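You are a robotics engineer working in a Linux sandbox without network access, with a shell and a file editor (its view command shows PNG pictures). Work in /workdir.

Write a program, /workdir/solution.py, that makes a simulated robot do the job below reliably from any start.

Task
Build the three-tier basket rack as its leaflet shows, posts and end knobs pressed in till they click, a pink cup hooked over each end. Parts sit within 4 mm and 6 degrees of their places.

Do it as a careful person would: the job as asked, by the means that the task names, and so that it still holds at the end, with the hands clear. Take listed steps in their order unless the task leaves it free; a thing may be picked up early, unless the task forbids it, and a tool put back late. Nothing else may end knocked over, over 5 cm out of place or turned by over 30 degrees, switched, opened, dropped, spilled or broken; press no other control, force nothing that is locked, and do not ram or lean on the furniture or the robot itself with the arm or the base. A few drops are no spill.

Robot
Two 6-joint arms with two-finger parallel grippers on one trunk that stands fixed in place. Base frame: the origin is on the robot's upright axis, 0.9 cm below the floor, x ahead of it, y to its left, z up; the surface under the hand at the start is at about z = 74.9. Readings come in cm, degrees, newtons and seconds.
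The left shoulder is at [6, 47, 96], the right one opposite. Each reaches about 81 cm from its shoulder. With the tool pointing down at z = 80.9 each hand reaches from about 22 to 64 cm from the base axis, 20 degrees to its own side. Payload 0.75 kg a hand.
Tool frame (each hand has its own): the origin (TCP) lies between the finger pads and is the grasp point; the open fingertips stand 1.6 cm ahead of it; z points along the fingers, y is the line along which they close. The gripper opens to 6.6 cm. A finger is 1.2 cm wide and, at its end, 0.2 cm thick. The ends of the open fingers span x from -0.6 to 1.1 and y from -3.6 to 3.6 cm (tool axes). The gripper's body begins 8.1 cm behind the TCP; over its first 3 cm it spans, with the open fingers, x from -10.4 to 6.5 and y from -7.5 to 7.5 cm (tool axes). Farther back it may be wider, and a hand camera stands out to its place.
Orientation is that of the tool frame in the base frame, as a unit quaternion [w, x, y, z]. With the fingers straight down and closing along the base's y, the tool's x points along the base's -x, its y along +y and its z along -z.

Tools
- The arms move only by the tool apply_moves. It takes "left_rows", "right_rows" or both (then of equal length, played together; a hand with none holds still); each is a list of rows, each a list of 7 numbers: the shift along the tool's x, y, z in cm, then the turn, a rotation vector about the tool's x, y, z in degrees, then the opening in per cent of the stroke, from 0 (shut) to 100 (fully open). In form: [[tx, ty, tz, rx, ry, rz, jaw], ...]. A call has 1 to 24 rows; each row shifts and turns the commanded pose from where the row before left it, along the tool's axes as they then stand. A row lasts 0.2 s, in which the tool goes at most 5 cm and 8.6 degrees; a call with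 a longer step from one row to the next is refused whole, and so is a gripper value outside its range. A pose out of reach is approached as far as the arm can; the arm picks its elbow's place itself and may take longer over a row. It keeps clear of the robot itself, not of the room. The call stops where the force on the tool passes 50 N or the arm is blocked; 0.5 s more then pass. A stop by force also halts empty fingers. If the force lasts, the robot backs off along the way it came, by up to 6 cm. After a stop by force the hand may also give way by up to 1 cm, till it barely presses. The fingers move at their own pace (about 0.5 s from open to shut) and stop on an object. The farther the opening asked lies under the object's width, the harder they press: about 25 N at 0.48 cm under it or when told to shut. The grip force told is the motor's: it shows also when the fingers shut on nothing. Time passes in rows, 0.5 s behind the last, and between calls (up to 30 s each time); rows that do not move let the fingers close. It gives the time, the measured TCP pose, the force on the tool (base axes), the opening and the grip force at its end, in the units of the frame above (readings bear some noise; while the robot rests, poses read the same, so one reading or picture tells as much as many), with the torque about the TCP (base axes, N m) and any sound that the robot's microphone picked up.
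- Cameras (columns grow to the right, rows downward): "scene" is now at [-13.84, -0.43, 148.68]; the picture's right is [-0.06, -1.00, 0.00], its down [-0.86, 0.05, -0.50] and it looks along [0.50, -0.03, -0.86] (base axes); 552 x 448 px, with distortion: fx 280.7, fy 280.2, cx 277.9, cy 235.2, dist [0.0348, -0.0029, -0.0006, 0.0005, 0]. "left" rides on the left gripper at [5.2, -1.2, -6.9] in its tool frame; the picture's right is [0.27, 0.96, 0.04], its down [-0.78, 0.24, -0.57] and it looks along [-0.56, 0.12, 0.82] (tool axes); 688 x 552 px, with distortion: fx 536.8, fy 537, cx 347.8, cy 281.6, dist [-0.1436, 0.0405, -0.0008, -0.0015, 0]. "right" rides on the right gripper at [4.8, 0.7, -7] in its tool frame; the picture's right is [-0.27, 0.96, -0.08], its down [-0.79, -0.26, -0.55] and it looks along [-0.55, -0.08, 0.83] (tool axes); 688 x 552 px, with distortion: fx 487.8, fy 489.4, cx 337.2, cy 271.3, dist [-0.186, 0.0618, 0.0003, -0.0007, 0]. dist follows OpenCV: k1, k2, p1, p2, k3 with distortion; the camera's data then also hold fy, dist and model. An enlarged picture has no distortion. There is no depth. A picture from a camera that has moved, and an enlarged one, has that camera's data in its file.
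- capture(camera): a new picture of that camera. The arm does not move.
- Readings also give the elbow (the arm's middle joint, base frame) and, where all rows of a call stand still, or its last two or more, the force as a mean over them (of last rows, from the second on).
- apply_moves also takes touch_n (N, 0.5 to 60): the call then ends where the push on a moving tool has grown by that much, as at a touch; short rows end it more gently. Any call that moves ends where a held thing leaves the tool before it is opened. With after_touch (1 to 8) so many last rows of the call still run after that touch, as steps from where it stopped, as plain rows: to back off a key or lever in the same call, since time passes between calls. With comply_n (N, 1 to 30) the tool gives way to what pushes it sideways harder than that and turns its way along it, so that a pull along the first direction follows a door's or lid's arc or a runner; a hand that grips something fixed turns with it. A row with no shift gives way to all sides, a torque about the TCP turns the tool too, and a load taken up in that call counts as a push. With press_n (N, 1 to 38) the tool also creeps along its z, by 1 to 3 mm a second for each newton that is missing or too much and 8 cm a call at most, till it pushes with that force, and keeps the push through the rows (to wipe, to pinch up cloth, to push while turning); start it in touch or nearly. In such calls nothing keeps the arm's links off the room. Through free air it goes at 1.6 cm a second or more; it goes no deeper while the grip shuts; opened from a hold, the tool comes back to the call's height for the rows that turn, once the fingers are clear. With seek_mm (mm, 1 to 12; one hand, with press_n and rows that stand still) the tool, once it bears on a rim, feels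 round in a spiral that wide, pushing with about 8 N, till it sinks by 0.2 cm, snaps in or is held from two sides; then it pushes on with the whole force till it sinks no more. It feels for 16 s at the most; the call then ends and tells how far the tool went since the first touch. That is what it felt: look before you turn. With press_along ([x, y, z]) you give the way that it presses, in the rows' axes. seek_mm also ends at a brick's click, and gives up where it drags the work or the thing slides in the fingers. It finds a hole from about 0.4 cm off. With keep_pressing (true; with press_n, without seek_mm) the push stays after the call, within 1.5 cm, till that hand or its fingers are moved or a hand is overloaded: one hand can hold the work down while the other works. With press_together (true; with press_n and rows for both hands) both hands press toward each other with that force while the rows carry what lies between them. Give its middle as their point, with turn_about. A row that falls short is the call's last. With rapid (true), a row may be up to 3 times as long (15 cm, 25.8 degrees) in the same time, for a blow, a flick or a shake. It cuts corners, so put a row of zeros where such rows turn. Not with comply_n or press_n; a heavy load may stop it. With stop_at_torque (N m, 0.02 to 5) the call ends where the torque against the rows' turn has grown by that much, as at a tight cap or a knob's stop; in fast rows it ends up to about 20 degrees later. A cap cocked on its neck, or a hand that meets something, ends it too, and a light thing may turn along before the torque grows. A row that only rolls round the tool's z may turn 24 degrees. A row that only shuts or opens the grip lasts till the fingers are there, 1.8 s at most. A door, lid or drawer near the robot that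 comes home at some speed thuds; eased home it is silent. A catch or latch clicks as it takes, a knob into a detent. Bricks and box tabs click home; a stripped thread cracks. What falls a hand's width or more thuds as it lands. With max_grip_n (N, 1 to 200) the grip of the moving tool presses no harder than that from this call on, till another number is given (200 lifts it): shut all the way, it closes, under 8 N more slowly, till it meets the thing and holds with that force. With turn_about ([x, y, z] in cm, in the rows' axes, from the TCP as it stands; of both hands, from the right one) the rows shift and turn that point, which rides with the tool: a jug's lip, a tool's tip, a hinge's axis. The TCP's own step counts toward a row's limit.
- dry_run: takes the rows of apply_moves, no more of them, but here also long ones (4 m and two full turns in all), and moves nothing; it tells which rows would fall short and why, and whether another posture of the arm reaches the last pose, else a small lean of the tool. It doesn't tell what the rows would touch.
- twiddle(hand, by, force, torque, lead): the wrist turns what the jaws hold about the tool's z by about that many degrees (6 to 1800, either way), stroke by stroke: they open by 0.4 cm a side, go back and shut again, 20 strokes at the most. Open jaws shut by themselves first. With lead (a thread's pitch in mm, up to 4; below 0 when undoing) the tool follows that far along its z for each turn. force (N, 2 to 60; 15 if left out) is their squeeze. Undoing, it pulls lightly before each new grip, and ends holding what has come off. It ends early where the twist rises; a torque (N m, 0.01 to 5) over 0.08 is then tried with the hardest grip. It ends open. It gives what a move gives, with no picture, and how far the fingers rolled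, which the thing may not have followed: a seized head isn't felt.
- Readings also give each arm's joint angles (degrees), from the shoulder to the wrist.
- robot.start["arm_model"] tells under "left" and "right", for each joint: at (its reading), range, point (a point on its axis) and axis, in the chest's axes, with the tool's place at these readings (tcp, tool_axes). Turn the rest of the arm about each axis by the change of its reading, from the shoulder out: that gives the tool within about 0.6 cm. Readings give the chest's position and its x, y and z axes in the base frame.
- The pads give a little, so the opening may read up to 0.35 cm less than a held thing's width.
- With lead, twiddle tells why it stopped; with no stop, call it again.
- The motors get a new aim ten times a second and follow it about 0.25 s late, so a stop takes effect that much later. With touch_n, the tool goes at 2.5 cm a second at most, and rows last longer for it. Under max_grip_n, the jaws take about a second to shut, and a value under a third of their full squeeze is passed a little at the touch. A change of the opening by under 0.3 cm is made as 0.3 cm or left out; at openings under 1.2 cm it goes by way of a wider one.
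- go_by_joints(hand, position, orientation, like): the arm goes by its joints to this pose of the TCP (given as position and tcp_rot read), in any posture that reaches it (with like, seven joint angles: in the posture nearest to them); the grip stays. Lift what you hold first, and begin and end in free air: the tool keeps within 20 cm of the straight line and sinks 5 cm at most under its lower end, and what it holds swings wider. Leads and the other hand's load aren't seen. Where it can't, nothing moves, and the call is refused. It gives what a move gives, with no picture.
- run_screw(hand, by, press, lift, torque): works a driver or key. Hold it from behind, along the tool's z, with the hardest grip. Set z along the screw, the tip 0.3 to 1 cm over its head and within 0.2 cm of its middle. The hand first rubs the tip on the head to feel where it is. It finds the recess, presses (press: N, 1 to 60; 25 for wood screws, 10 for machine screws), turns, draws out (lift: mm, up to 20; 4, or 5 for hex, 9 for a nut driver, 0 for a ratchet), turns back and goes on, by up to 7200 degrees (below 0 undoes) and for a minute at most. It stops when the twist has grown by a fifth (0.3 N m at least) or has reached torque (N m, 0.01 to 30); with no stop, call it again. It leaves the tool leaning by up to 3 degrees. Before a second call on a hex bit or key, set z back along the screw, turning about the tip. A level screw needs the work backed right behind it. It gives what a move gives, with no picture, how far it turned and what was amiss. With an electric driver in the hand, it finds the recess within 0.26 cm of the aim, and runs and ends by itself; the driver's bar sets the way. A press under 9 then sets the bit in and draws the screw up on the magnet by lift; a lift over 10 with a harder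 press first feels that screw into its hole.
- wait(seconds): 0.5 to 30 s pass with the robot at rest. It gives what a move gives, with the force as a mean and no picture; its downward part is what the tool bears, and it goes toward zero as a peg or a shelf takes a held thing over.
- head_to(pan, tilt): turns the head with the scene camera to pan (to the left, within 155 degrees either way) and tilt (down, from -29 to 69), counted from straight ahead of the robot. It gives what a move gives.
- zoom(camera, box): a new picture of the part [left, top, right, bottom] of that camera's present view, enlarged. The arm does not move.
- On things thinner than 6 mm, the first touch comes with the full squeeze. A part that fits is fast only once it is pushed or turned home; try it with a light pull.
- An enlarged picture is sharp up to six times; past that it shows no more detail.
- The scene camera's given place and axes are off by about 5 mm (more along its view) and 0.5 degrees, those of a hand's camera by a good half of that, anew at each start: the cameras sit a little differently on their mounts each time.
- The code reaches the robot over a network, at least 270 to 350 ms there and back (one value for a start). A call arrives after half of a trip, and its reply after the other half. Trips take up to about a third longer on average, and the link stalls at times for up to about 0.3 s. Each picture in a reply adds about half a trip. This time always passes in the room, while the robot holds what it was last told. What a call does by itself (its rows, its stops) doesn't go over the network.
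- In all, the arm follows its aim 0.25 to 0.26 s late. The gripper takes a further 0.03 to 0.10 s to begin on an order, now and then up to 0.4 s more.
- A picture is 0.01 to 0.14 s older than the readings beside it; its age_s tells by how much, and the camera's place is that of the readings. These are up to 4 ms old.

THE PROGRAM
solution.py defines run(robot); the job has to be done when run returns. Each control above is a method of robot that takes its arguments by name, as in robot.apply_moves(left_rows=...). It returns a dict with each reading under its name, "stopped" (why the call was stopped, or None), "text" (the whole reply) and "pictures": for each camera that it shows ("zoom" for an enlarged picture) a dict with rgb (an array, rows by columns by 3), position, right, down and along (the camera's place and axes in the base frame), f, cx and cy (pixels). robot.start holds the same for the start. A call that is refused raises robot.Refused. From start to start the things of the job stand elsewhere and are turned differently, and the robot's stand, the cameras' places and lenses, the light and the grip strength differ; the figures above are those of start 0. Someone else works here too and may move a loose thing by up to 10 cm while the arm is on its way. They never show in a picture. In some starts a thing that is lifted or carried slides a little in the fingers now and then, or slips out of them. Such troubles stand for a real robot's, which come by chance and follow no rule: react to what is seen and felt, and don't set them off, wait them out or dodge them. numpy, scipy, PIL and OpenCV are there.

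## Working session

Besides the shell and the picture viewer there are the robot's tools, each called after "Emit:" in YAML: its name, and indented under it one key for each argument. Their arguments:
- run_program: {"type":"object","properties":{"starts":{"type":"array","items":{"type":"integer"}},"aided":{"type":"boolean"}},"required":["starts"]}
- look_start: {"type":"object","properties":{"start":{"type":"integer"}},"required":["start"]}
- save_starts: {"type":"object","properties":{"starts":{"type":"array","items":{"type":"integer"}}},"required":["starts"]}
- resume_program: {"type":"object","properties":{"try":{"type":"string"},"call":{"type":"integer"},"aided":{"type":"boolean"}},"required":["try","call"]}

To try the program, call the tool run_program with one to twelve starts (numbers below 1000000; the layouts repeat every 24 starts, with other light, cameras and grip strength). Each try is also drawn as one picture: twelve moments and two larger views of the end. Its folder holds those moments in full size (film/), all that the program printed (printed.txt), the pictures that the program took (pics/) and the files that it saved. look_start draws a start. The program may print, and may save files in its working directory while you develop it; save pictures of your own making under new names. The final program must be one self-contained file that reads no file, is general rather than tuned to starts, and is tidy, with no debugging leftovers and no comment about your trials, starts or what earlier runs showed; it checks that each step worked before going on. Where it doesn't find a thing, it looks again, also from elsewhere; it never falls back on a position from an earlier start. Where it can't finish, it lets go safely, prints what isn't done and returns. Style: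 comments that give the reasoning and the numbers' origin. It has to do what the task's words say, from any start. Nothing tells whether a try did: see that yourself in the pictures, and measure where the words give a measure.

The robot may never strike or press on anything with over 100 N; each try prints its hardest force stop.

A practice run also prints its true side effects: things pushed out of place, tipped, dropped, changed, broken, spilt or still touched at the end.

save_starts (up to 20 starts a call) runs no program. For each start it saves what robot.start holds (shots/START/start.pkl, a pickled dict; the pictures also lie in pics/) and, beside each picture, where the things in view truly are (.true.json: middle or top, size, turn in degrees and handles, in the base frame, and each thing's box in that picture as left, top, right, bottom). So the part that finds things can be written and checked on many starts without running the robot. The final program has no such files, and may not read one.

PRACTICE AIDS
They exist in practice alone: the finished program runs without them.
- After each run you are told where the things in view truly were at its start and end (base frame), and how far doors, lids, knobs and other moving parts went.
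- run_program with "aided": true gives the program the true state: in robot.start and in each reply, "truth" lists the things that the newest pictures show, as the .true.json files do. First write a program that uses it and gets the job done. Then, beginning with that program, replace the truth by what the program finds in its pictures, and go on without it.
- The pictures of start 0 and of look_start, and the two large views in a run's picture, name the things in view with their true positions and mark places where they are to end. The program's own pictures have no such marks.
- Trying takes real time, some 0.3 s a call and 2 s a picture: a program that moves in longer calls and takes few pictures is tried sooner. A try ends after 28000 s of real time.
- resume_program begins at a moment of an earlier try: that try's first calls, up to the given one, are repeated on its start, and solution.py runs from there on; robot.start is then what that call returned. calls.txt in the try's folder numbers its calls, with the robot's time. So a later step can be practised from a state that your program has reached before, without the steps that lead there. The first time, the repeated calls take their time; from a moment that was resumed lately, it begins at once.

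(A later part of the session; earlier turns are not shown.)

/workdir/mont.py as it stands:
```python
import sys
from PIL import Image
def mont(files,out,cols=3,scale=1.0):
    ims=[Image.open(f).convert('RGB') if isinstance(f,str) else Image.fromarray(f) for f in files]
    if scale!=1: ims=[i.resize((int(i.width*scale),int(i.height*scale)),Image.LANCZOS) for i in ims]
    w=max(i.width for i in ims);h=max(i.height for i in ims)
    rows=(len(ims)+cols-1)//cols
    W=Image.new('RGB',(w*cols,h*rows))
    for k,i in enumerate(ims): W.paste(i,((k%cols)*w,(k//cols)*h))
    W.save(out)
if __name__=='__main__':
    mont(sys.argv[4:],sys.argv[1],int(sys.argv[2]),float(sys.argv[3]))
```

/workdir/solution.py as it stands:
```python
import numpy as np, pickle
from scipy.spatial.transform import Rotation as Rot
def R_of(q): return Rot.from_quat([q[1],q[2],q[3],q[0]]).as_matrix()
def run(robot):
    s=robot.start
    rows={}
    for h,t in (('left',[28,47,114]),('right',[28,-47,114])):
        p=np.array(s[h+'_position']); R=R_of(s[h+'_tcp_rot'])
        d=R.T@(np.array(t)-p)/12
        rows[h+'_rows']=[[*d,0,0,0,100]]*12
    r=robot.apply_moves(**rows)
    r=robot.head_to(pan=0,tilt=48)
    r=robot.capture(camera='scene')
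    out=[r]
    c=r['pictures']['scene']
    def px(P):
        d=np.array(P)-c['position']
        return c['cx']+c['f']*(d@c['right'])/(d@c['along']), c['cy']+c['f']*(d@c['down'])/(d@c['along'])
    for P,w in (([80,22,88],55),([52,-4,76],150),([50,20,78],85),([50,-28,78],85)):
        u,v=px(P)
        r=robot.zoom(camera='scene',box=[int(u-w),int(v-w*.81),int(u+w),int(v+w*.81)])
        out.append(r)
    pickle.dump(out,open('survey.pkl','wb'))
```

View /workdir/pics/a.png

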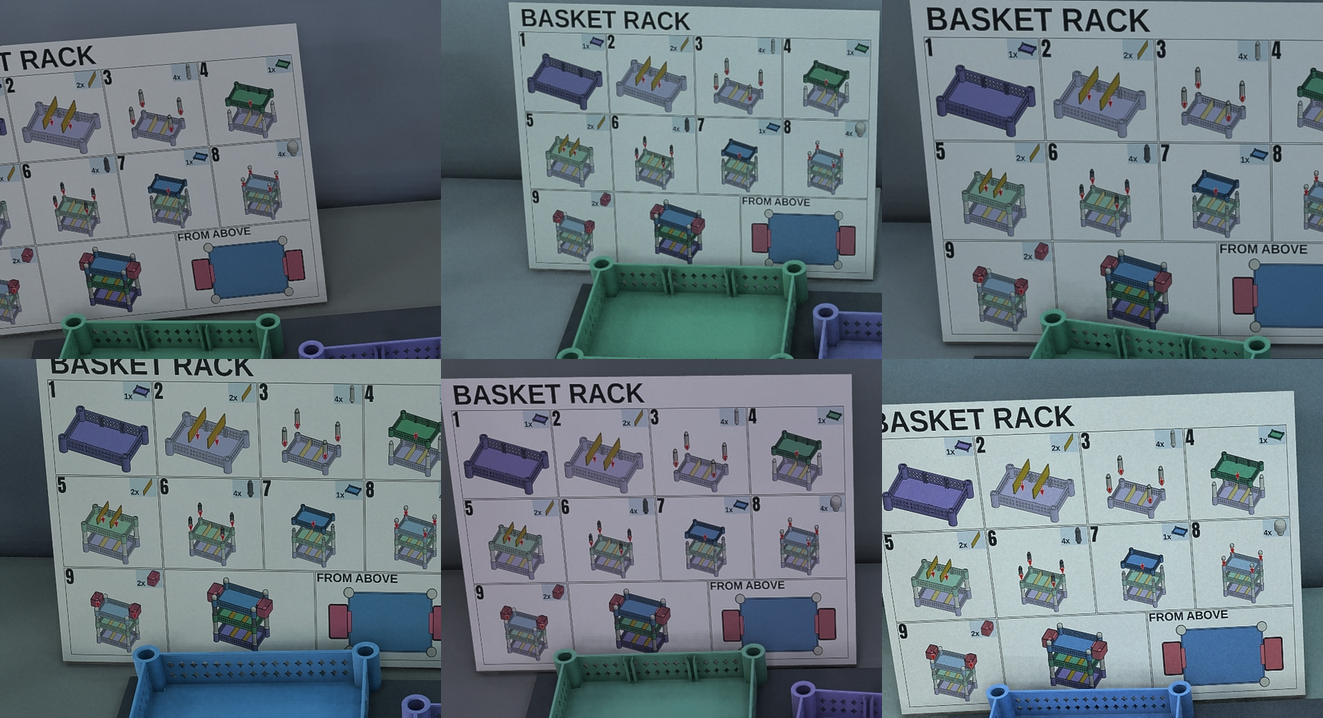

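View /workdir/pics/b.png

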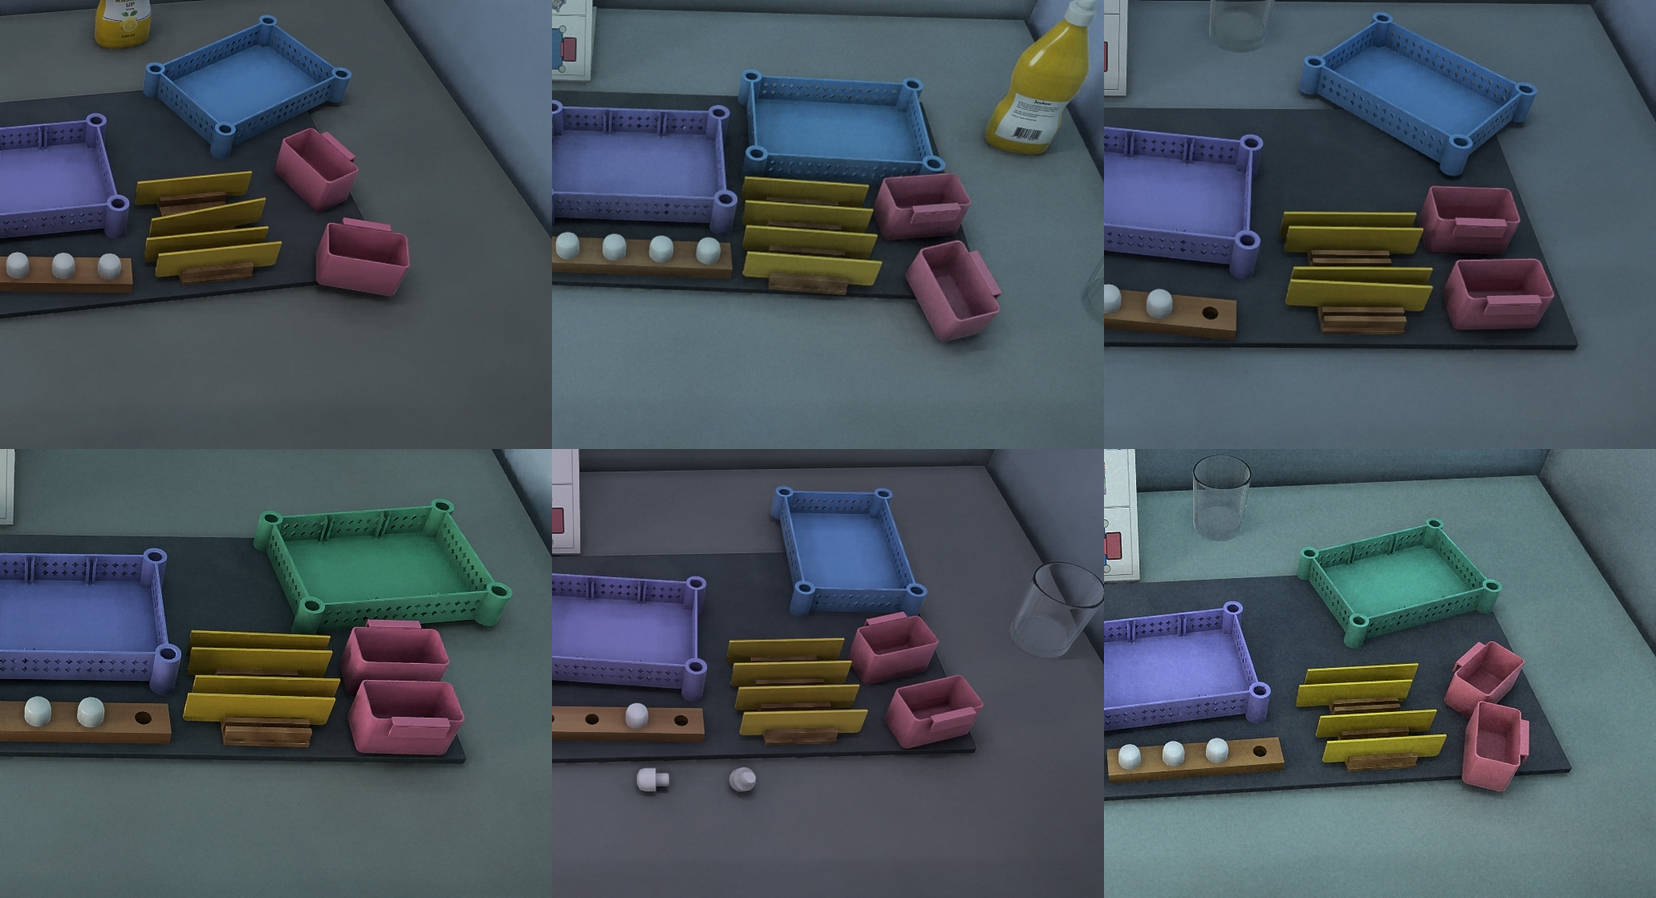

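```bash
mkdir -p /workdir/src /workdir/exp; cd /workdir
cat > exp/lib0.py <<'EOF'
import numpy as np, pickle, cv2
from scipy.spatial.transform import Rotation as Rot
def R_of(q): return Rot.from_quat([q[1],q[2],q[3],q[0]]).as_matrix()
def rv(v): return Rot.from_rotvec(np.asarray(v,float),degrees=True).as_matrix()
DOWN=np.diag([-1.,1,-1])
def tool(yaw=0,tilt=0,az=0):
    a=np.radians(az)
    return rv(tilt*np.array([np.sin(a),-np.cos(a),0]))@rv([0,0,yaw])@DOWN
class Bot:
    def __init__(s,robot):
        s.r=robot; s.last=robot.start; s.log=[]
        s.p={h:np.array(s.last[h+'_position']) for h in('left','right')}
        s.R={h:R_of(s.last[h+'_tcp_rot']) for h in('left','right')}
        s.jaw={'left':100,'right':100}
    def pos(s,h): return np.array(s.last[h+'_position'])
    def rot(s,h): return R_of(s.last[h+'_tcp_rot'])
    def move(s,h,p=None,R=None,jaw=None,step=3,still=0,quiet=False,**kw):
        p=s.p[h] if p is None else np.array(p,float); R=s.R[h] if R is None else R
        if jaw is not None: s.jaw[h]=jaw
        w=Rot.from_matrix(s.R[h].T@R).as_rotvec(degrees=True); d=p-s.p[h]
        n=int(max(1,np.ceil(np.linalg.norm(d)/step),np.ceil(np.linalg.norm(w)/8)))
        rows=[[*((s.R[h]@rv(w*i/n)).T@d/n),*(w/n),s.jaw[h]] for i in range(n)]+[[0]*6+[s.jaw[h]]]*still
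        for i in range(0,len(rows),24):
            s.last=s.r.apply_moves(**{h+'_rows':[[float(x) for x in r] for r in rows[i:i+24]]},**kw)
            if s.last['stopped']: print('STOP',s.last['stopped']); break
        s.p[h]=p; s.R[h]=R
        if not quiet: s.show(h)
        return s.last
    def show(s,h,tag=''):
        l=s.last
        ex=[x for x in l['text'].split('\n') if not x.startswith(('left','right','time','chest','head'))]
        print(tag,h,'t',l['time'],'cmd',s.p[h].round(2),'err',(s.pos(h)-s.p[h]).round(2),Rot.from_matrix(s.rot(h)@s.R[h].T).as_rotvec(degrees=True).round(1),'F',l[h+'_wrist_force'],'w',l[h+'_width'],l[h+'_grip_force'],ex or '')
    def keep(s,r,key,cam,tag):
        c=dict(r['pictures'][key]); c['cam']=cam; c['tag']=tag; c['state']={k:v for k,v in s.last.items() if k not in('pictures','text','truth')}; c['truth']=r.get('truth')
        s.log.append(c); return c
    def cap(s,cam,tag=''):
        c=s.keep(s.r.capture(camera=cam),cam,cam,tag)
        if cam=='scene': s.scene=c
        return c
    def zoom(s,P,w,tag=''):
        c=s.scene; d=np.array(P)-c['position']
        u,v=c['cx']+c['f']*(d@c['right'])/(d@c['along']), c['cy']+c['f']*(d@c['down'])/(d@c['along'])
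        return s.zbox('scene',[u-w,v-w*.81,u+w,v+w*.81],tag)
    def zbox(s,cam,box,tag=''):
        return s.keep(s.r.zoom(camera=cam,box=[int(b) for b in box]),'zoom',cam,tag)
    def save(s): pickle.dump(s.log,open('log.pkl','wb'))
EOF
cat > exp/e1.py <<'EOF'
def run(robot):
    b=Bot(robot)
    try:
        b.move('left',[28,47,114],DOWN); b.move('right',[28,-47,114],DOWN)
        robot.head_to(pan=0,tilt=52)
        b.cap('scene'); b.zoom([53.5,0,78],46,'purple'); b.zoom([60,29.5,78],46,'green'); b.zoom([64.6,-26,78],46,'blue'); b.zoom([28,0,75],120,'front')
        b.move('right',[28,-10,100],DOWN)
        for i in range(4): b.move('right',still=2)
        for d in ([.1,0,0],[.1,0,0],[-.1,0,0],[-.1,0,0],[0,.1,0],[0,.1,0],[0,-.1,0],[0,-.1,0],[0,0,.1],[0,0,.1],[0,0,-.1],[0,0,-.1],[0,0,-1],[0,0,-1],[0,0,1],[0,0,1],[1,0,0],[-1,0,0],[0,1,0],[0,-1,0]):
            b.move('right',b.p['right']+d)
        b.last=robot.wait(seconds=3); b.show('right','wait')
        b.zoom([28,-10,108],70,'grip0')
        b.move('right',[28,-10,100],tool(90)); b.zoom([28,-10,108],70,'grip90'); b.cap('right','y90')
        b.move('right',[30,-10,100],tool(170)); b.zoom([28,-10,108],70,'grip170'); b.cap('right','y170')
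        b.move('right',[30,0,105],tool(90,80,90)); b.zoom([30,-8,106],70,'side')
        b.move('right',[30,0,105],tool(0,80,90)); b.zoom([30,-8,106],70,'side2')
        for h,sg in (('right',-1),('left',1)):
            for p,R in (([44,6*sg,92],tool(0)),([46,6*sg,90],tool(-45*sg,10,-45*sg)),([52,3*sg,90],tool(-45*sg,25,-45*sg)),([40,6*sg,96],tool(-20*sg,0)),([52,12*sg,92],tool(-90*sg,10,-45*sg)),([35,0*sg,90],tool(0,20,0)),([44,6*sg,92],tool(0))):
                b.move(h,p,R,still=3); b.cap(h,'pnp'); b.zoom(p,46,'tips')
            b.move(h,jaw=0,still=3); b.cap(h,'shut'); b.zoom(p,46,'tips')
            b.move(h,jaw=30,still=3); b.cap(h,'j30')
            b.move(h,[28,47*sg,114],DOWN,jaw=100)
    finally: b.save()
EOF
cat exp/lib0.py exp/e1.py > solution.py
cat > show.py <<'EOF'
import sys,pickle
from mont import mont
L=pickle.load(open(sys.argv[1]+'/log.pkl','rb'))
idx=eval(sys.argv[2])
print([(i,L[i]['tag']) for i in idx])
mont([L[i]['rgb'] for i in idx],sys.argv[3],int(sys.argv[4]),float(sys.argv[5]))
EOF
```

```text
(no output)
```

Emit:
run_program:
  starts: [0]
  aided: true

```text
start 0: the program ran to its end; ended at 139 s after 99 calls; force stops 0; side effects: none; picture: runs/006_start0/film.png
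truly, at the start (base frame, cm): purple rack basket middle [53.5, -0.3, 78.2], turned -76.0 degrees; green rack basket middle [59.8, 29.5, 77.8], turned -92.0 degrees; blue rack basket middle [64.6, -26.1, 77.8], turned 93.0 degrees; yellow divider middle [42.4, -21.7, 78.2], turned 95.0 degrees; yellow divider middle [44.4, -21.8, 78.2], turned 95.0 degrees; yellow divider middle [47.9, -23.7, 78.2], turned 98.0 degrees; yellow divider middle [52.6, -20.8, 78.2], turned -85.0 degrees; pink hanging cup middle [41.7, -35.7, 78.5], turned -148.0 degrees; pink hanging cup middle [51.9, -36.6, 78.5], turned -165.0 degrees; long white post middle [42.3, 18.8, 80.7], turned 73.0 degrees; short grey post middle [41.3, 28.7, 79.7], turned 44.0 degrees; white end knob middle [29.0, 14.7, 76.1], turned 153.0 degrees; long white post middle [46.2, 29.2, 80.7], turned -49.0 degrees; short grey post middle [46.7, 24.2, 79.7], turned 114.0 degrees; white end knob middle [41.5, -3.9, 77.7], turned 73.0 degrees; long white post middle [47.2, 19.3, 80.7], turned 102.0 degrees
truly, at the end (base frame, cm): purple rack basket middle [53.5, -0.3, 78.2], turned -76.0 degrees; green rack basket middle [59.8, 29.5, 77.8], turned -92.0 degrees; blue rack basket middle [64.6, -26.1, 77.8], turned 93.0 degrees; yellow divider middle [42.4, -21.7, 78.2], turned 95.0 degrees; yellow divider middle [44.4, -21.8, 78.2], turned 95.0 degrees; yellow divider middle [47.9, -23.7, 78.2], turned 98.0 degrees; yellow divider middle [52.6, -20.8, 78.2], turned -85.0 degrees; pink hanging cup middle [41.7, -35.7, 78.5], turned -148.0 degrees; pink hanging cup middle [51.9, -36.6, 78.5], turned -165.0 degrees; long white post middle [42.3, 18.8, 80.7], turned 73.0 degrees; short grey post middle [41.3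, 28.7, 79.7], turned 44.0 degrees; white end knob middle [29.0, 14.7, 76.1], turned 153.0 degrees; long white post middle [46.2, 29.2, 80.7], turned -49.0 degrees; short grey post middle [46.7, 24.2, 79.7], turned 114.0 degrees; white end knob middle [41.5, -3.9, 77.7], turned 73.0 degrees; long white post middle [47.2, 19.3, 80.7], turned 102.0 degrees
7 -0.63] [-1.1  0.  -0.4] F [5.8, 11.6, 3.5] w 6.59 0.1 
 right t 53.2 cmd [ 30. -10. 100.] err [-0.21 -0.15  0.18] [-0.  -0.6 -0.3] F [-9.8, -14.4, -6.7] w 6.59 0.1 
 right t 58.0 cmd [ 30.   0. 105.] err [ 0.26  0.17 -0.96] [-1.2 -0.   0.4] F [10.8, 10.5, -3.0] w 6.59 0.1 
 right t 61.9 cmd [ 30.   0. 105.] err [ 0.26  0.13 -1.03] [-1.  -0.3  0. ] F [9.3, 11.6, -2.6] w 6.59 0.0 
 right t 66.2 cmd [44. -6. 92.] err [ 0.02 -0.15  0.25] [ 0.1 -0.3  0.1] F [-19.9, -22.2, -5.8] w 6.59 0.1 
 right t 69.9 cmd [46. -6. 90.] err [-0.15 -0.08 -1.8 ] [-1.6  0.9 -0.4] F [19.5, 21.8, -0.5] w 6.59 0.2 
 right t 73.1 cmd [52. -3. 90.] err [-0.1  -0.09  0.21] [-0.3 -0.1  0.1] F [-3.0, -2.8, 2.4] w 6.59 0.0 
 right t 76.7 cmd [40. -6. 96.] err [ 0.1  -0.2  -1.93] [-2.  1.  0.] F [-2.9, -4.6, -8.8] w 6.59 0.0 
 right t 81.0 cmd [ 52. -12.  92.] err [-0.26 -0.14  0.21] [-0.4  0.1  0.2] F [-20.8, -14.3, -2.8] w 6.59 0.0 
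 right t 86.0 cmd [35.  0. 90.] err [ 0.03 -0.24  0.12] [-0.3 -0.5 -0.2] F [-8.4, -16.4, -0.6] w 6.59 0.1 
 right t 89.3 cmd [44. -6. 92.] err [-0.06  0.01  0.19] [ 0.  -0.7  0. ] F [-20.3, -21.4, -4.8] w 6.59 0.2 
 right t 92.5 cmd [44. -6. 92.] err [-0.01 -0.06  0.24] [-0.1 -0.3 -0.1] F [-9.6, -9.9, -0.6] w 0.0 20.2 
 right t 95.3 cmd [44. -6. 92.] err [-0.05 -0.02  0.24] [ 0.  -0.3 -0.1] F [-17.1, -17.5, -4.7] w 2.0 0.1 
 right t 100.2 cmd [ 28. -47. 114.] err [ 0.04 -0.07 -0.73] [0.7 0.8 0. ] F [1.2, 0.1, -8.8] w 6.54 0.0 
 left t 105.0 cmd [44.  6. 92.] err [0.02 0.19 0.38] [-0.2  0.1  0.1] F [-19.7, 21.9, -5.6] w 6.59 0.0 
 left t 108.9 cmd [46.  6. 90.] err [-0.23  0.1  -1.66] [1.3 1.3 0.2] F [10.0, -10.9, -3.9] w 6.59 0.0 
 left t 112.1 cmd [52.  3. 90.] err [-0.32  0.24  0.31] [ 0.3  0.4 -0. ] F [-18.6, 16.3, -1.0] w 6.59 0.0 
 left t 115.7 cmd [40.  6. 96.] err [ 0.12  0.22 -1.87] [ 1.5  1.2 -0. ] F [0.3, -0.9, -6.8] w 6.59 0.1 
 left t 120.0 cmd [52. 12. 92.] err [-0.31  0.1   0.3 ] [0.3 0.2 0.4] F [-19.7, 12.9, -2.7] w 6.59 0.1 
 left t 124.9 cmd [35.  0. 90.] err [0.07 0.14 0.28] [ 0.1 -0.2  0. ] F [-8.7, 19.8, -2.2] w 6.59 0.1 
 left t 128.3 cmd [44.  6. 92.] err [-0.13  0.15  0.28] [-0.3 -0.2  0.1] F [-20.2, 21.2, -6.1] w 6.59 0.1 
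 left t 131.4 cmd [44.  6. 92.] err [-0.13  0.09  0.29] [-0.2  0.   0.1] F [-8.6, 8.2, -0.7] w 0.0 18.6 
 left t 134.3 cmd [44.  6. 92.] err [-0.05 -0.01  0.28] [-0.5 -0.2  0.1] F [8.2, -8.6, 5.4] w 2.0 0.1 
 left t 139.1 cmd [ 28.  47. 114.] err [ 0.14  0.14 -0.71] [-0.7  0.9 -0.1] F [0.9, -0.4, -8.9] w 6.58 0.1
```

```bash
cd /workdir; head -29 runs/006_start0/printed.txt | sed 's/ w 6.*//; s/ right t//' | tr -s ' '; python3 show.py runs/006_start0 "[4,5,6,8,10,11]" pics/a.png 3 1
```

```text
 left t 3.3 cmd [ 28. 47. 114.] err [ 0.09 0.03 -0.66] [-0.7 1.1 0. ] F [0.3, -1.6, -8.9]
 6.2 cmd [ 28. -47. 114.] err [ 0.08 -0.03 -0.56] [ 0.5 0.8 -0.1] F [0.6, 0.2, -8.1]
 13.9 cmd [ 28. -10. 100.] err [-0.16 -0.44 0.16] [-0.3 -0.2 -0.1] F [-6.9, -13.9, -3.6]
 15.4 cmd [ 28. -10. 100.] err [-0.16 -0.35 0.09] [-0.3 -0.3 -0.1] F [-7.7, -13.9, -4.8]
 16.9 cmd [ 28. -10. 100.] err [-0.16 -0.35 0.09] [-0.3 -0.3 -0.1] F [-7.9, -14.4, -3.3]
 18.3 cmd [ 28. -10. 100.] err [-0.16 -0.35 0.09] [-0.3 -0.3 -0.1] F [-7.9, -14.7, -4.2]
 19.8 cmd [ 28. -10. 100.] err [-0.16 -0.35 0.09] [-0.3 -0.3 -0.1] F [-8.2, -13.7, -3.5]
 20.9 cmd [ 28.1 -10. 100. ] err [-0.23 -0.29 0.11] [-0.3 -0.3 -0.1] F [-8.9, -14.3, -4.9]
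 22.0 cmd [ 28.2 -10. 100. ] err [-0.24 -0.21 0.16] [-0.2 -0.3 -0.1] F [-9.3, -14.1, -5.2]
 23.1 cmd [ 28.1 -10. 100. ] err [-0.13 -0.2 0.13] [-0.2 -0.3 -0.1] F [-8.2, -12.5, -5.3]
 24.2 cmd [ 28. -10. 100.] err [-0.03 -0.2 0.13] [-0.2 -0.3 -0.1] F [-6.0, -9.3, -3.7]
 25.3 cmd [ 28. -9.9 100. ] err [-0.07 -0.26 0.15] [-0.2 -0.3 -0.1] F [-7.2, -13.7, -5.3]
 26.3 cmd [ 28. -9.8 100. ] err [-0.07 -0.36 0.15] [-0.2 -0.3 -0.1] F [-7.5, -14.8, -5.4]
 27.4 cmd [ 28. -9.9 100. ] err [-0.07 -0.26 0.15] [-0.2 -0.3 -0.1] F [-7.3, -14.2, -6.1]
 28.5 cmd [ 28. -10. 100.] err [-0.06 -0.15 0.13] [-0.2 -0.3 -0.1] F [-0.7, -2.5, 2.0]
 29.6 cmd [ 28. -10. 100.1] err [-0.06 -0.15 0.03] [-0.2 -0.3 -0.1] F [-4.2, -6.4, -1.6]
 30.7 cmd [ 28. -10. 100.2] err [-0.06 -0.15 -0.07] [-0.2 -0.3 -0.1] F [-5.7, -10.9, -4.6]
 31.7 cmd [ 28. -10. 100.1] err [-0.06 -0.15 0.03] [-0.2 -0.3 -0.1] F [-5.2, -9.5, -4.5]
 32.9 cmd [ 28. -10. 100.] err [-0.06 -0.15 0.13] [-0.2 -0.3 -0.1] F [-3.8, -7.5, -2.0]
 33.9 cmd [ 28. -10. 99.] err [ 0.01 -0.05 0.68] [ 0.3 -0.7 -0.1] F [2.7, 3.1, 5.8]
 35.0 cmd [ 28. -10. 98.] err [0.04 0.05 0.73] [ 0.3 -0.8 -0.1] F [1.2, 2.9, 6.9]
 36.1 cmd [ 28. -10. 99.] err [-0.1 -0.23 -0.16] [-0.5 -0.3 -0.1] F [-6.8, -12.5, -5.9]
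 37.2 cmd [ 28. -10. 100.] err [-0.12 -0.21 -0.48] [-0.6 -0.2 -0.1] F [-5.9, -9.8, -7.4]
 38.3 cmd [ 29. -10. 100.] err [-0.26 -0.24 0.16] [-0.1 -0.5 -0.2] F [-9.3, -14.1, -6.3]
 39.3 cmd [ 28. -10. 100.] err [0.19 0.06 0.06] [-0.2 -0.3 -0.1] F [5.4, 6.9, 5.4]
 40.4 cmd [ 28. -9. 100.] err [-0.01 -0.33 0.13] [-0.1 -0.5 -0.1] F [-7.7, -14.5, -6.7]
 41.4 cmd [ 28. -10. 100.] err [ 0.03 0.16 -0.54] [-1. 0. -0.2] F [7.9, 13.6, 4.2]
wait 45.3 cmd [ 28. -10. 100.] err [ 0.03 0.13 -0.58] [-1. 0.1 -0.2] F [6.8, 14.4, 4.5]
 49.1 cmd [ 28. -10. 100.] err [ 0.05 0.07 -0.63] [-1.1 0. -0.4] F [5.8, 11.6, 3.5]
[(4, 'front'), (5, 'grip0'), (6, 'grip90'), (8, 'grip170'), (10, 'side'), (11, 'side2')]
```

View /workdir/pics/a.png

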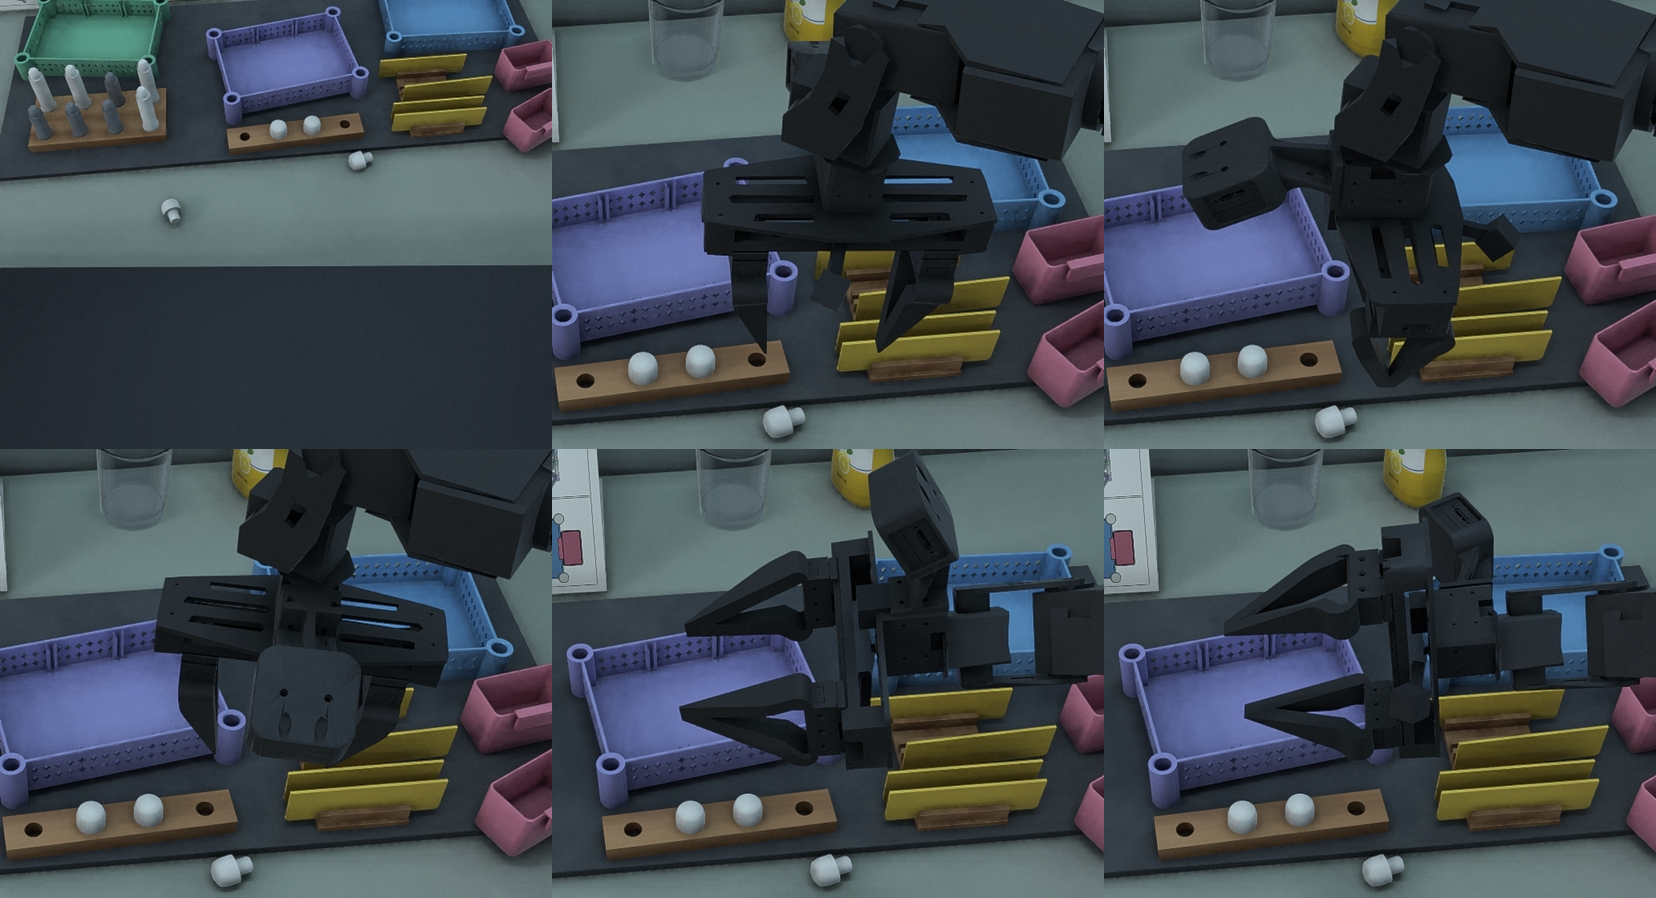

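```bash
cd /workdir; python3 show.py runs/006_start0 "[7,9,12,16,26,28]" pics/a.png 3 0.8
```

```text
[(7, 'y90'), (9, 'y170'), (12, 'pnp'), (16, 'pnp'), (26, 'shut'), (28, 'j30')]
```

View /workdir/pics/a.png

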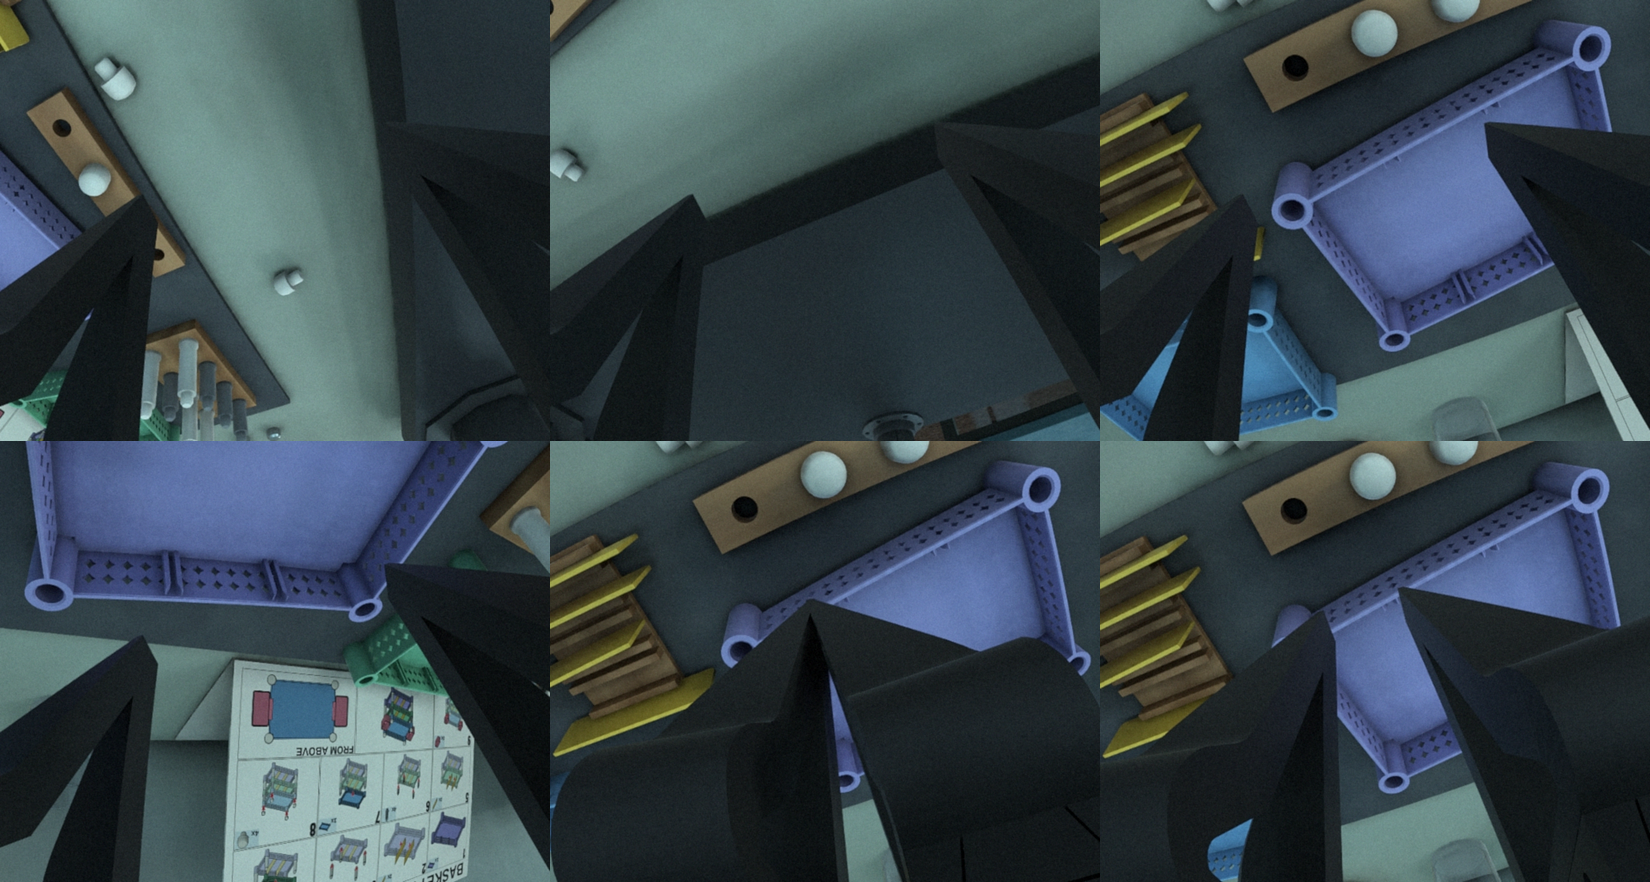

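```bash
cd /workdir; cat > exp/kin.py <<'EOF'
import numpy as np
from scipy.spatial.transform import Rotation as Rot
def rv(v): return Rot.from_rotvec(np.asarray(v,float),degrees=True).as_matrix()
J=[0,1,3,4,5,6]
class Kin:
    def __init__(s,m,chest):
        s.at=np.array(m['at'])[J]; s.pt=np.array(m['point'])[J]+chest; s.ax=np.array(m['axis'])[J]; s.ax/=np.linalg.norm(s.ax,axis=1)[:,None]
        s.tcp=np.array(m['tcp'])+chest; u,_,v=np.linalg.svd(np.array(m['tool_axes']).T); s.R=u@v
    def fk(s,q,full=False):
        R=np.eye(3);t=np.zeros(3);P=[];A=[]
        for i in range(6):
            P.append(R@s.pt[i]+t);A.append(R@s.ax[i])
            r=rv(s.ax[i]*(q[i]-s.at[i])); t=t+R@(s.pt[i]-r@s.pt[i]); R=R@r
        p=R@s.tcp+t
        if full:
            A=np.array(A);P=np.array(P)
            return p,R@s.R,np.vstack([np.cross(A,p-P).T*np.pi/180,A.T]),P,A
        return p,R@s.R
    def ik(s,p,R,q):
        q=np.array(q,float)
        for i in range(30):
            p0,R0,Jm,_,_=s.fk(q,True)
            e=np.r_[p-p0,Rot.from_matrix(R@R0.T).as_rotvec(degrees=True)]
            q+=np.clip(np.linalg.solve(Jm.T@Jm+1e-6*np.eye(6),Jm.T@e),-20,20)
            if abs(e).max()<1e-4: break
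        return q
EOF
python3 - <<'EOF'
import sys;sys.path.insert(0,'exp')
from lib0 import *
from kin import *
np.set_printoptions(precision=2,suppress=True,linewidth=160)
L=pickle.load(open('runs/006_start0/log.pkl','rb'));st=pickle.load(open('shots/0/start.pkl','rb'))
c=L[4]
def hit(c,u,v,z):
    d=c['along']+c['right']*(u-c['cx'])/c['f']+c['down']*(v-c['cy'])/c['f']
    return c['position']+d*(z-c['position'][2])/d[2]
print('platform',hit(c,276,266,83.3),hit(c,276,266,74.9),'mat',hit(c,276,160,75.9),hit(c,100,170,75.9),hit(c,450,149,75.9))
for h,sg in (('right',-1),('left',1)):
    K=Kin(st['arm_model'][h],np.array(st['chest position']))
    P=(([44,6*sg,92],tool(0)),([46,6*sg,90],tool(-45*sg,10,-45*sg)),([52,3*sg,90],tool(-45*sg,25,-45*sg)),([40,6*sg,96],tool(-20*sg,0)),([52,12*sg,92],tool(-90*sg,10,-45*sg)),([35,0*sg,90],tool(0,20,0)),([44,6*sg,92],tool(0)))
    for (p,R),c in zip(P,[c for c in L if c['tag']=='pnp' and c['cam']==h]):
        q=np.array(c['state'][h+'_joint angles'])[J]
        print(h,q,'fk err',K.fk(q)[0]-c['state'][h+'_position'],'q-qc',q-K.ik(np.array(p),R,q))
for s in (1,2,3,4,5,7):
    S=pickle.load(open(f'runs/005_start{s}/survey.pkl','rb'))
    c=S[2]['pictures']['zoom']; col=c['rgb'][:,270:282].mean((1,2)); g=np.diff(col); v=np.argmin(g[300:])+300+.5
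    print(s,hit(c,276,v,83.3), S[0].get('chest position'),c['position'])
EOF
```

```text
platform [18.55  0.   83.3 ] [22.54  0.   74.9 ] mat [37.83  0.01 75.9 ] [36.16 23.96 75.9 ] [ 39.71 -24.24  75.9 ]
right [47.1 46.  44.6 -0.1 89.1 47. ] fk err [0.01 0.01 0.03] q-qc [-0.08 -0.67  0.72 -0.13 -0.38 -0.13]
right [46.  43.1 58.1 -0.7 70.6  1.5] fk err [0.01 0.02 0.05] q-qc [ 0.24  1.92 -0.3  -0.56  0.14  0.75]
right [43.6 45.2 53.5  0.4 56.4 -1.7] fk err [0.05 0.   0.06] q-qc [ 0.06 -0.35  0.11 -0.34  0.29  0.08]
right [50.3 40.5 51.3 -0.5 90.5 30.2] fk err [ 0.03  0.02 -0.02] q-qc [-0.03  2.19 -0.17 -0.52  0.24 -0.09]
right [ 36.9  41.4  53.7   1.2  75.4 -53.5] fk err [-0.01 -0.01  0.  ] q-qc [ 0.12 -0.55  0.55 -0.23  0.37  0.01]
right [ 64.8  36.9  67.8 -20.1  67.9  71.2] fk err [ 0.   -0.02 -0.02] q-qc [ 0.06 -0.41  0.66 -0.64 -0.04  0.34]
right [47.4 45.9 45.  -0.5 88.6 47.4] fk err [ 0.01 -0.01 -0.03] q-qc [ 0.22 -0.77  1.12 -0.53 -0.88  0.27]
left [46.9 46.2 44.   0.3 89.8 47. ] fk err [0.02 0.01 0.02] q-qc [-0.26 -0.46  0.1   0.27  0.34 -0.12]
left [45.8 42.9 58.2 -0.1 70.8  1. ] fk err [0.02 0.03 0.04] q-qc [ 0.05  1.7  -0.17  0.04  0.33  0.26]
left [43.5 44.7 54.3  0.8 56.5 -1.8] fk err [ 0.04  0.05 -0.03] q-qc [-0.03 -0.87  0.95  0.05  0.37 -0.01]
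left [50.1 40.1 51.9  0.  90.  30. ] fk err [-0.02 -0.01 -0.02] q-qc [-0.22  1.79  0.43 -0.02 -0.25 -0.28]
left [ 36.9  41.3  53.6   1.2  75.5 -52.9] fk err [0.04 0.05 0.06] q-qc [ 0.11 -0.68  0.51 -0.23  0.45  0.6 ]
left [ 64.7  36.9  67.3 -19.7  68.1  70.8] fk err [-0.   -0.02  0.05] q-qc [-0.03 -0.4   0.13 -0.25  0.19 -0.06]
left [47.2 45.6 45.4  0.1 88.7 47.2] fk err [-0.05 -0.05 -0.03] q-qc [ 0.04 -1.06  1.5   0.07 -0.76  0.08]
1 [17.95 -2.84 83.3 ] None [-12.58   0.01 150.22]
2 [17.68 -2.52 83.3 ] None [-12.59   0.   150.21]
3 [17.66 -2.83 83.3 ] None [-12.58  -0.   150.23]
4 [17.07 -2.74 83.3 ] None [-12.58  -0.01 150.22]
5 [17.07 -2.72 83.3 ] None [-12.59   0.01 150.21]
7 [17.3  -2.38 83.3 ] None [-12.58  -0.01 150.23]
```

```bash
cd /workdir; cat > exp/e2.py <<'EOF'
def run(robot):
    b=Bot(robot)
    def look(h,P,R,d=16,w=(),tag=''):
        c=robot.start['pictures'][h]; R0=R_of(robot.start[h+'_tcp_rot'])
        cp=R0.T@(c['position']-robot.start[h+'_position'])
        v=np.array([0.5,0,1.6])-cp; v/=np.linalg.norm(v)
        b.move(h,np.array(P)-R@(cp+d*v),R,still=3,quiet=True)
        c=b.cap(h,tag)
        for ww in w:
            dd=np.array(P)-c['position']
            u,v=c['cx']+c['f']*(dd@c['right'])/(dd@c['along']), c['cy']+c['f']*(dd@c['down'])/(dd@c['along'])
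            b.zbox(h,[u-ww,v-.8*ww,u+ww,v+.8*ww],tag+'z')
    try:
        b.move('left',[28,47,114],DOWN); b.move('right',[28,-47,114],DOWN)
        robot.head_to(pan=0,tilt=52)
        b.cap('scene')
        look('left',[29,14.7,76.1],tool(0,-25,0),17,(110,),'knob')
        b.move('left',[35,20,95],quiet=True)
        look('left',[42.3,18.8,82],tool(0,15,0),19,(170,),'post')
        look('left',[44.7,7.3,80.4],tool(-45,0,0),17,(110,),'sock')
        look('left',[51,9,80.4],tool(-60,10,-45),22,(),'purple')
        b.move('left',[28,47,114],DOWN,quiet=True)
        look('right',[47.8,-5,80],tool(104,15,45),17,(110,),'rib')
        look('right',[55.8,-9.5,80],tool(14,5,45),19,(150,),'wall')
        look('right',[41.7,-35.7,80],tool(32,0,45),19,(190,),'cup')
        look('right',[41.7,-35.7,80],tool(122,25,122),19,(190,),'cup')
        look('right',[41.7,-35.7,80],tool(122,-25,122),19,(190,),'cup')
        look('right',[46,-22,79],tool(95,0,122),20,(190,),'div')
        look('right',[35.5,-12,76],tool(0,-25,0),17,(110,),'knob')
    finally: b.save()
EOF
cat exp/lib0.py exp/e2.py > solution.py
```

```text
(no output)
```

Emit:
run_program:
  starts: [0]

```text
start 0: the program ran to its end; ended at 63 s after 38 calls; force stops 0; side effects: none; picture: runs/007_start0/film.png
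truly, at the start (base frame, cm): purple rack basket middle [53.5, -0.3, 78.2], turned -76.0 degrees; green rack basket middle [59.8, 29.5, 77.8], turned -92.0 degrees; blue rack basket middle [64.6, -26.1, 77.8], turned 93.0 degrees; yellow divider middle [42.4, -21.7, 78.2], turned 95.0 degrees; yellow divider middle [44.4, -21.8, 78.2], turned 95.0 degrees; yellow divider middle [47.9, -23.7, 78.2], turned 98.0 degrees; yellow divider middle [52.6, -20.8, 78.2], turned -85.0 degrees; pink hanging cup middle [41.7, -35.7, 78.5], turned -148.0 degrees; pink hanging cup middle [51.9, -36.6, 78.5], turned -165.0 degrees; long white post middle [42.3, 18.8, 80.7], turned 73.0 degrees; short grey post middle [41.3, 28.7, 79.7], turned 44.0 degrees; white end knob middle [29.0, 14.7, 76.1], turned 153.0 degrees; long white post middle [46.2, 29.2, 80.7], turned -49.0 degrees; short grey post middle [46.7, 24.2, 79.7], turned 114.0 degrees; white end knob middle [41.5, -3.9, 77.7], turned 73.0 degrees; long white post middle [47.2, 19.3, 80.7], turned 102.0 degrees
truly, at the end (base frame, cm): purple rack basket middle [53.5, -0.3, 78.2], turned -76.0 degrees; green rack basket middle [59.8, 29.5, 77.8], turned -92.0 degrees; blue rack basket middle [64.6, -26.1, 77.8], turned 93.0 degrees; yellow divider middle [42.4, -21.7, 78.2], turned 95.0 degrees; yellow divider middle [44.4, -21.8, 78.2], turned 95.0 degrees; yellow divider middle [47.9, -23.7, 78.2], turned 98.0 degrees; yellow divider middle [52.6, -20.8, 78.2], turned -85.0 degrees; pink hanging cup middle [41.7, -35.7, 78.5], turned -148.0 degrees; pink hanging cup middle [51.9, -36.6, 78.5], turned -165.0 degrees; long white post middle [42.3, 18.8, 80.7], turned 73.0 degrees; short grey post middle [41.3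, 28.7, 79.7], turned 44.0 degrees; white end knob middle [29.0, 14.7, 76.1], turned 153.0 degrees; long white post middle [46.2, 29.2, 80.7], turned -49.0 degrees; short grey post middle [46.7, 24.2, 79.7], turned 114.0 degrees; white end knob middle [41.5, -3.9, 77.7], turned 73.0 degrees; long white post middle [47.2, 19.3, 80.7], turned 102.0 degrees
 left t 3.3 cmd [ 28.  47. 114.] err [ 0.09  0.08 -0.59] [-0.7  1.1  0. ] F [-0.4, -1.4, -9.0] w 6.59 0.1 
 right t 6.2 cmd [ 28. -47. 114.] err [ 0.09 -0.02 -0.59] [ 0.5  0.8 -0.1] F [0.6, 0.3, -8.2] w 6.59 0.1
```

```bash
cd /workdir; python3 show.py runs/007_start0 "[i for i in range(len(L)) if L[i]['tag'].endswith('z')][:9]" pics/a.png 3 0.75
```

```text
[(2, 'knobz'), (4, 'postz'), (6, 'sockz'), (9, 'ribz'), (11, 'wallz'), (13, 'cupz'), (15, 'cupz'), (17, 'cupz'), (19, 'divz')]
```

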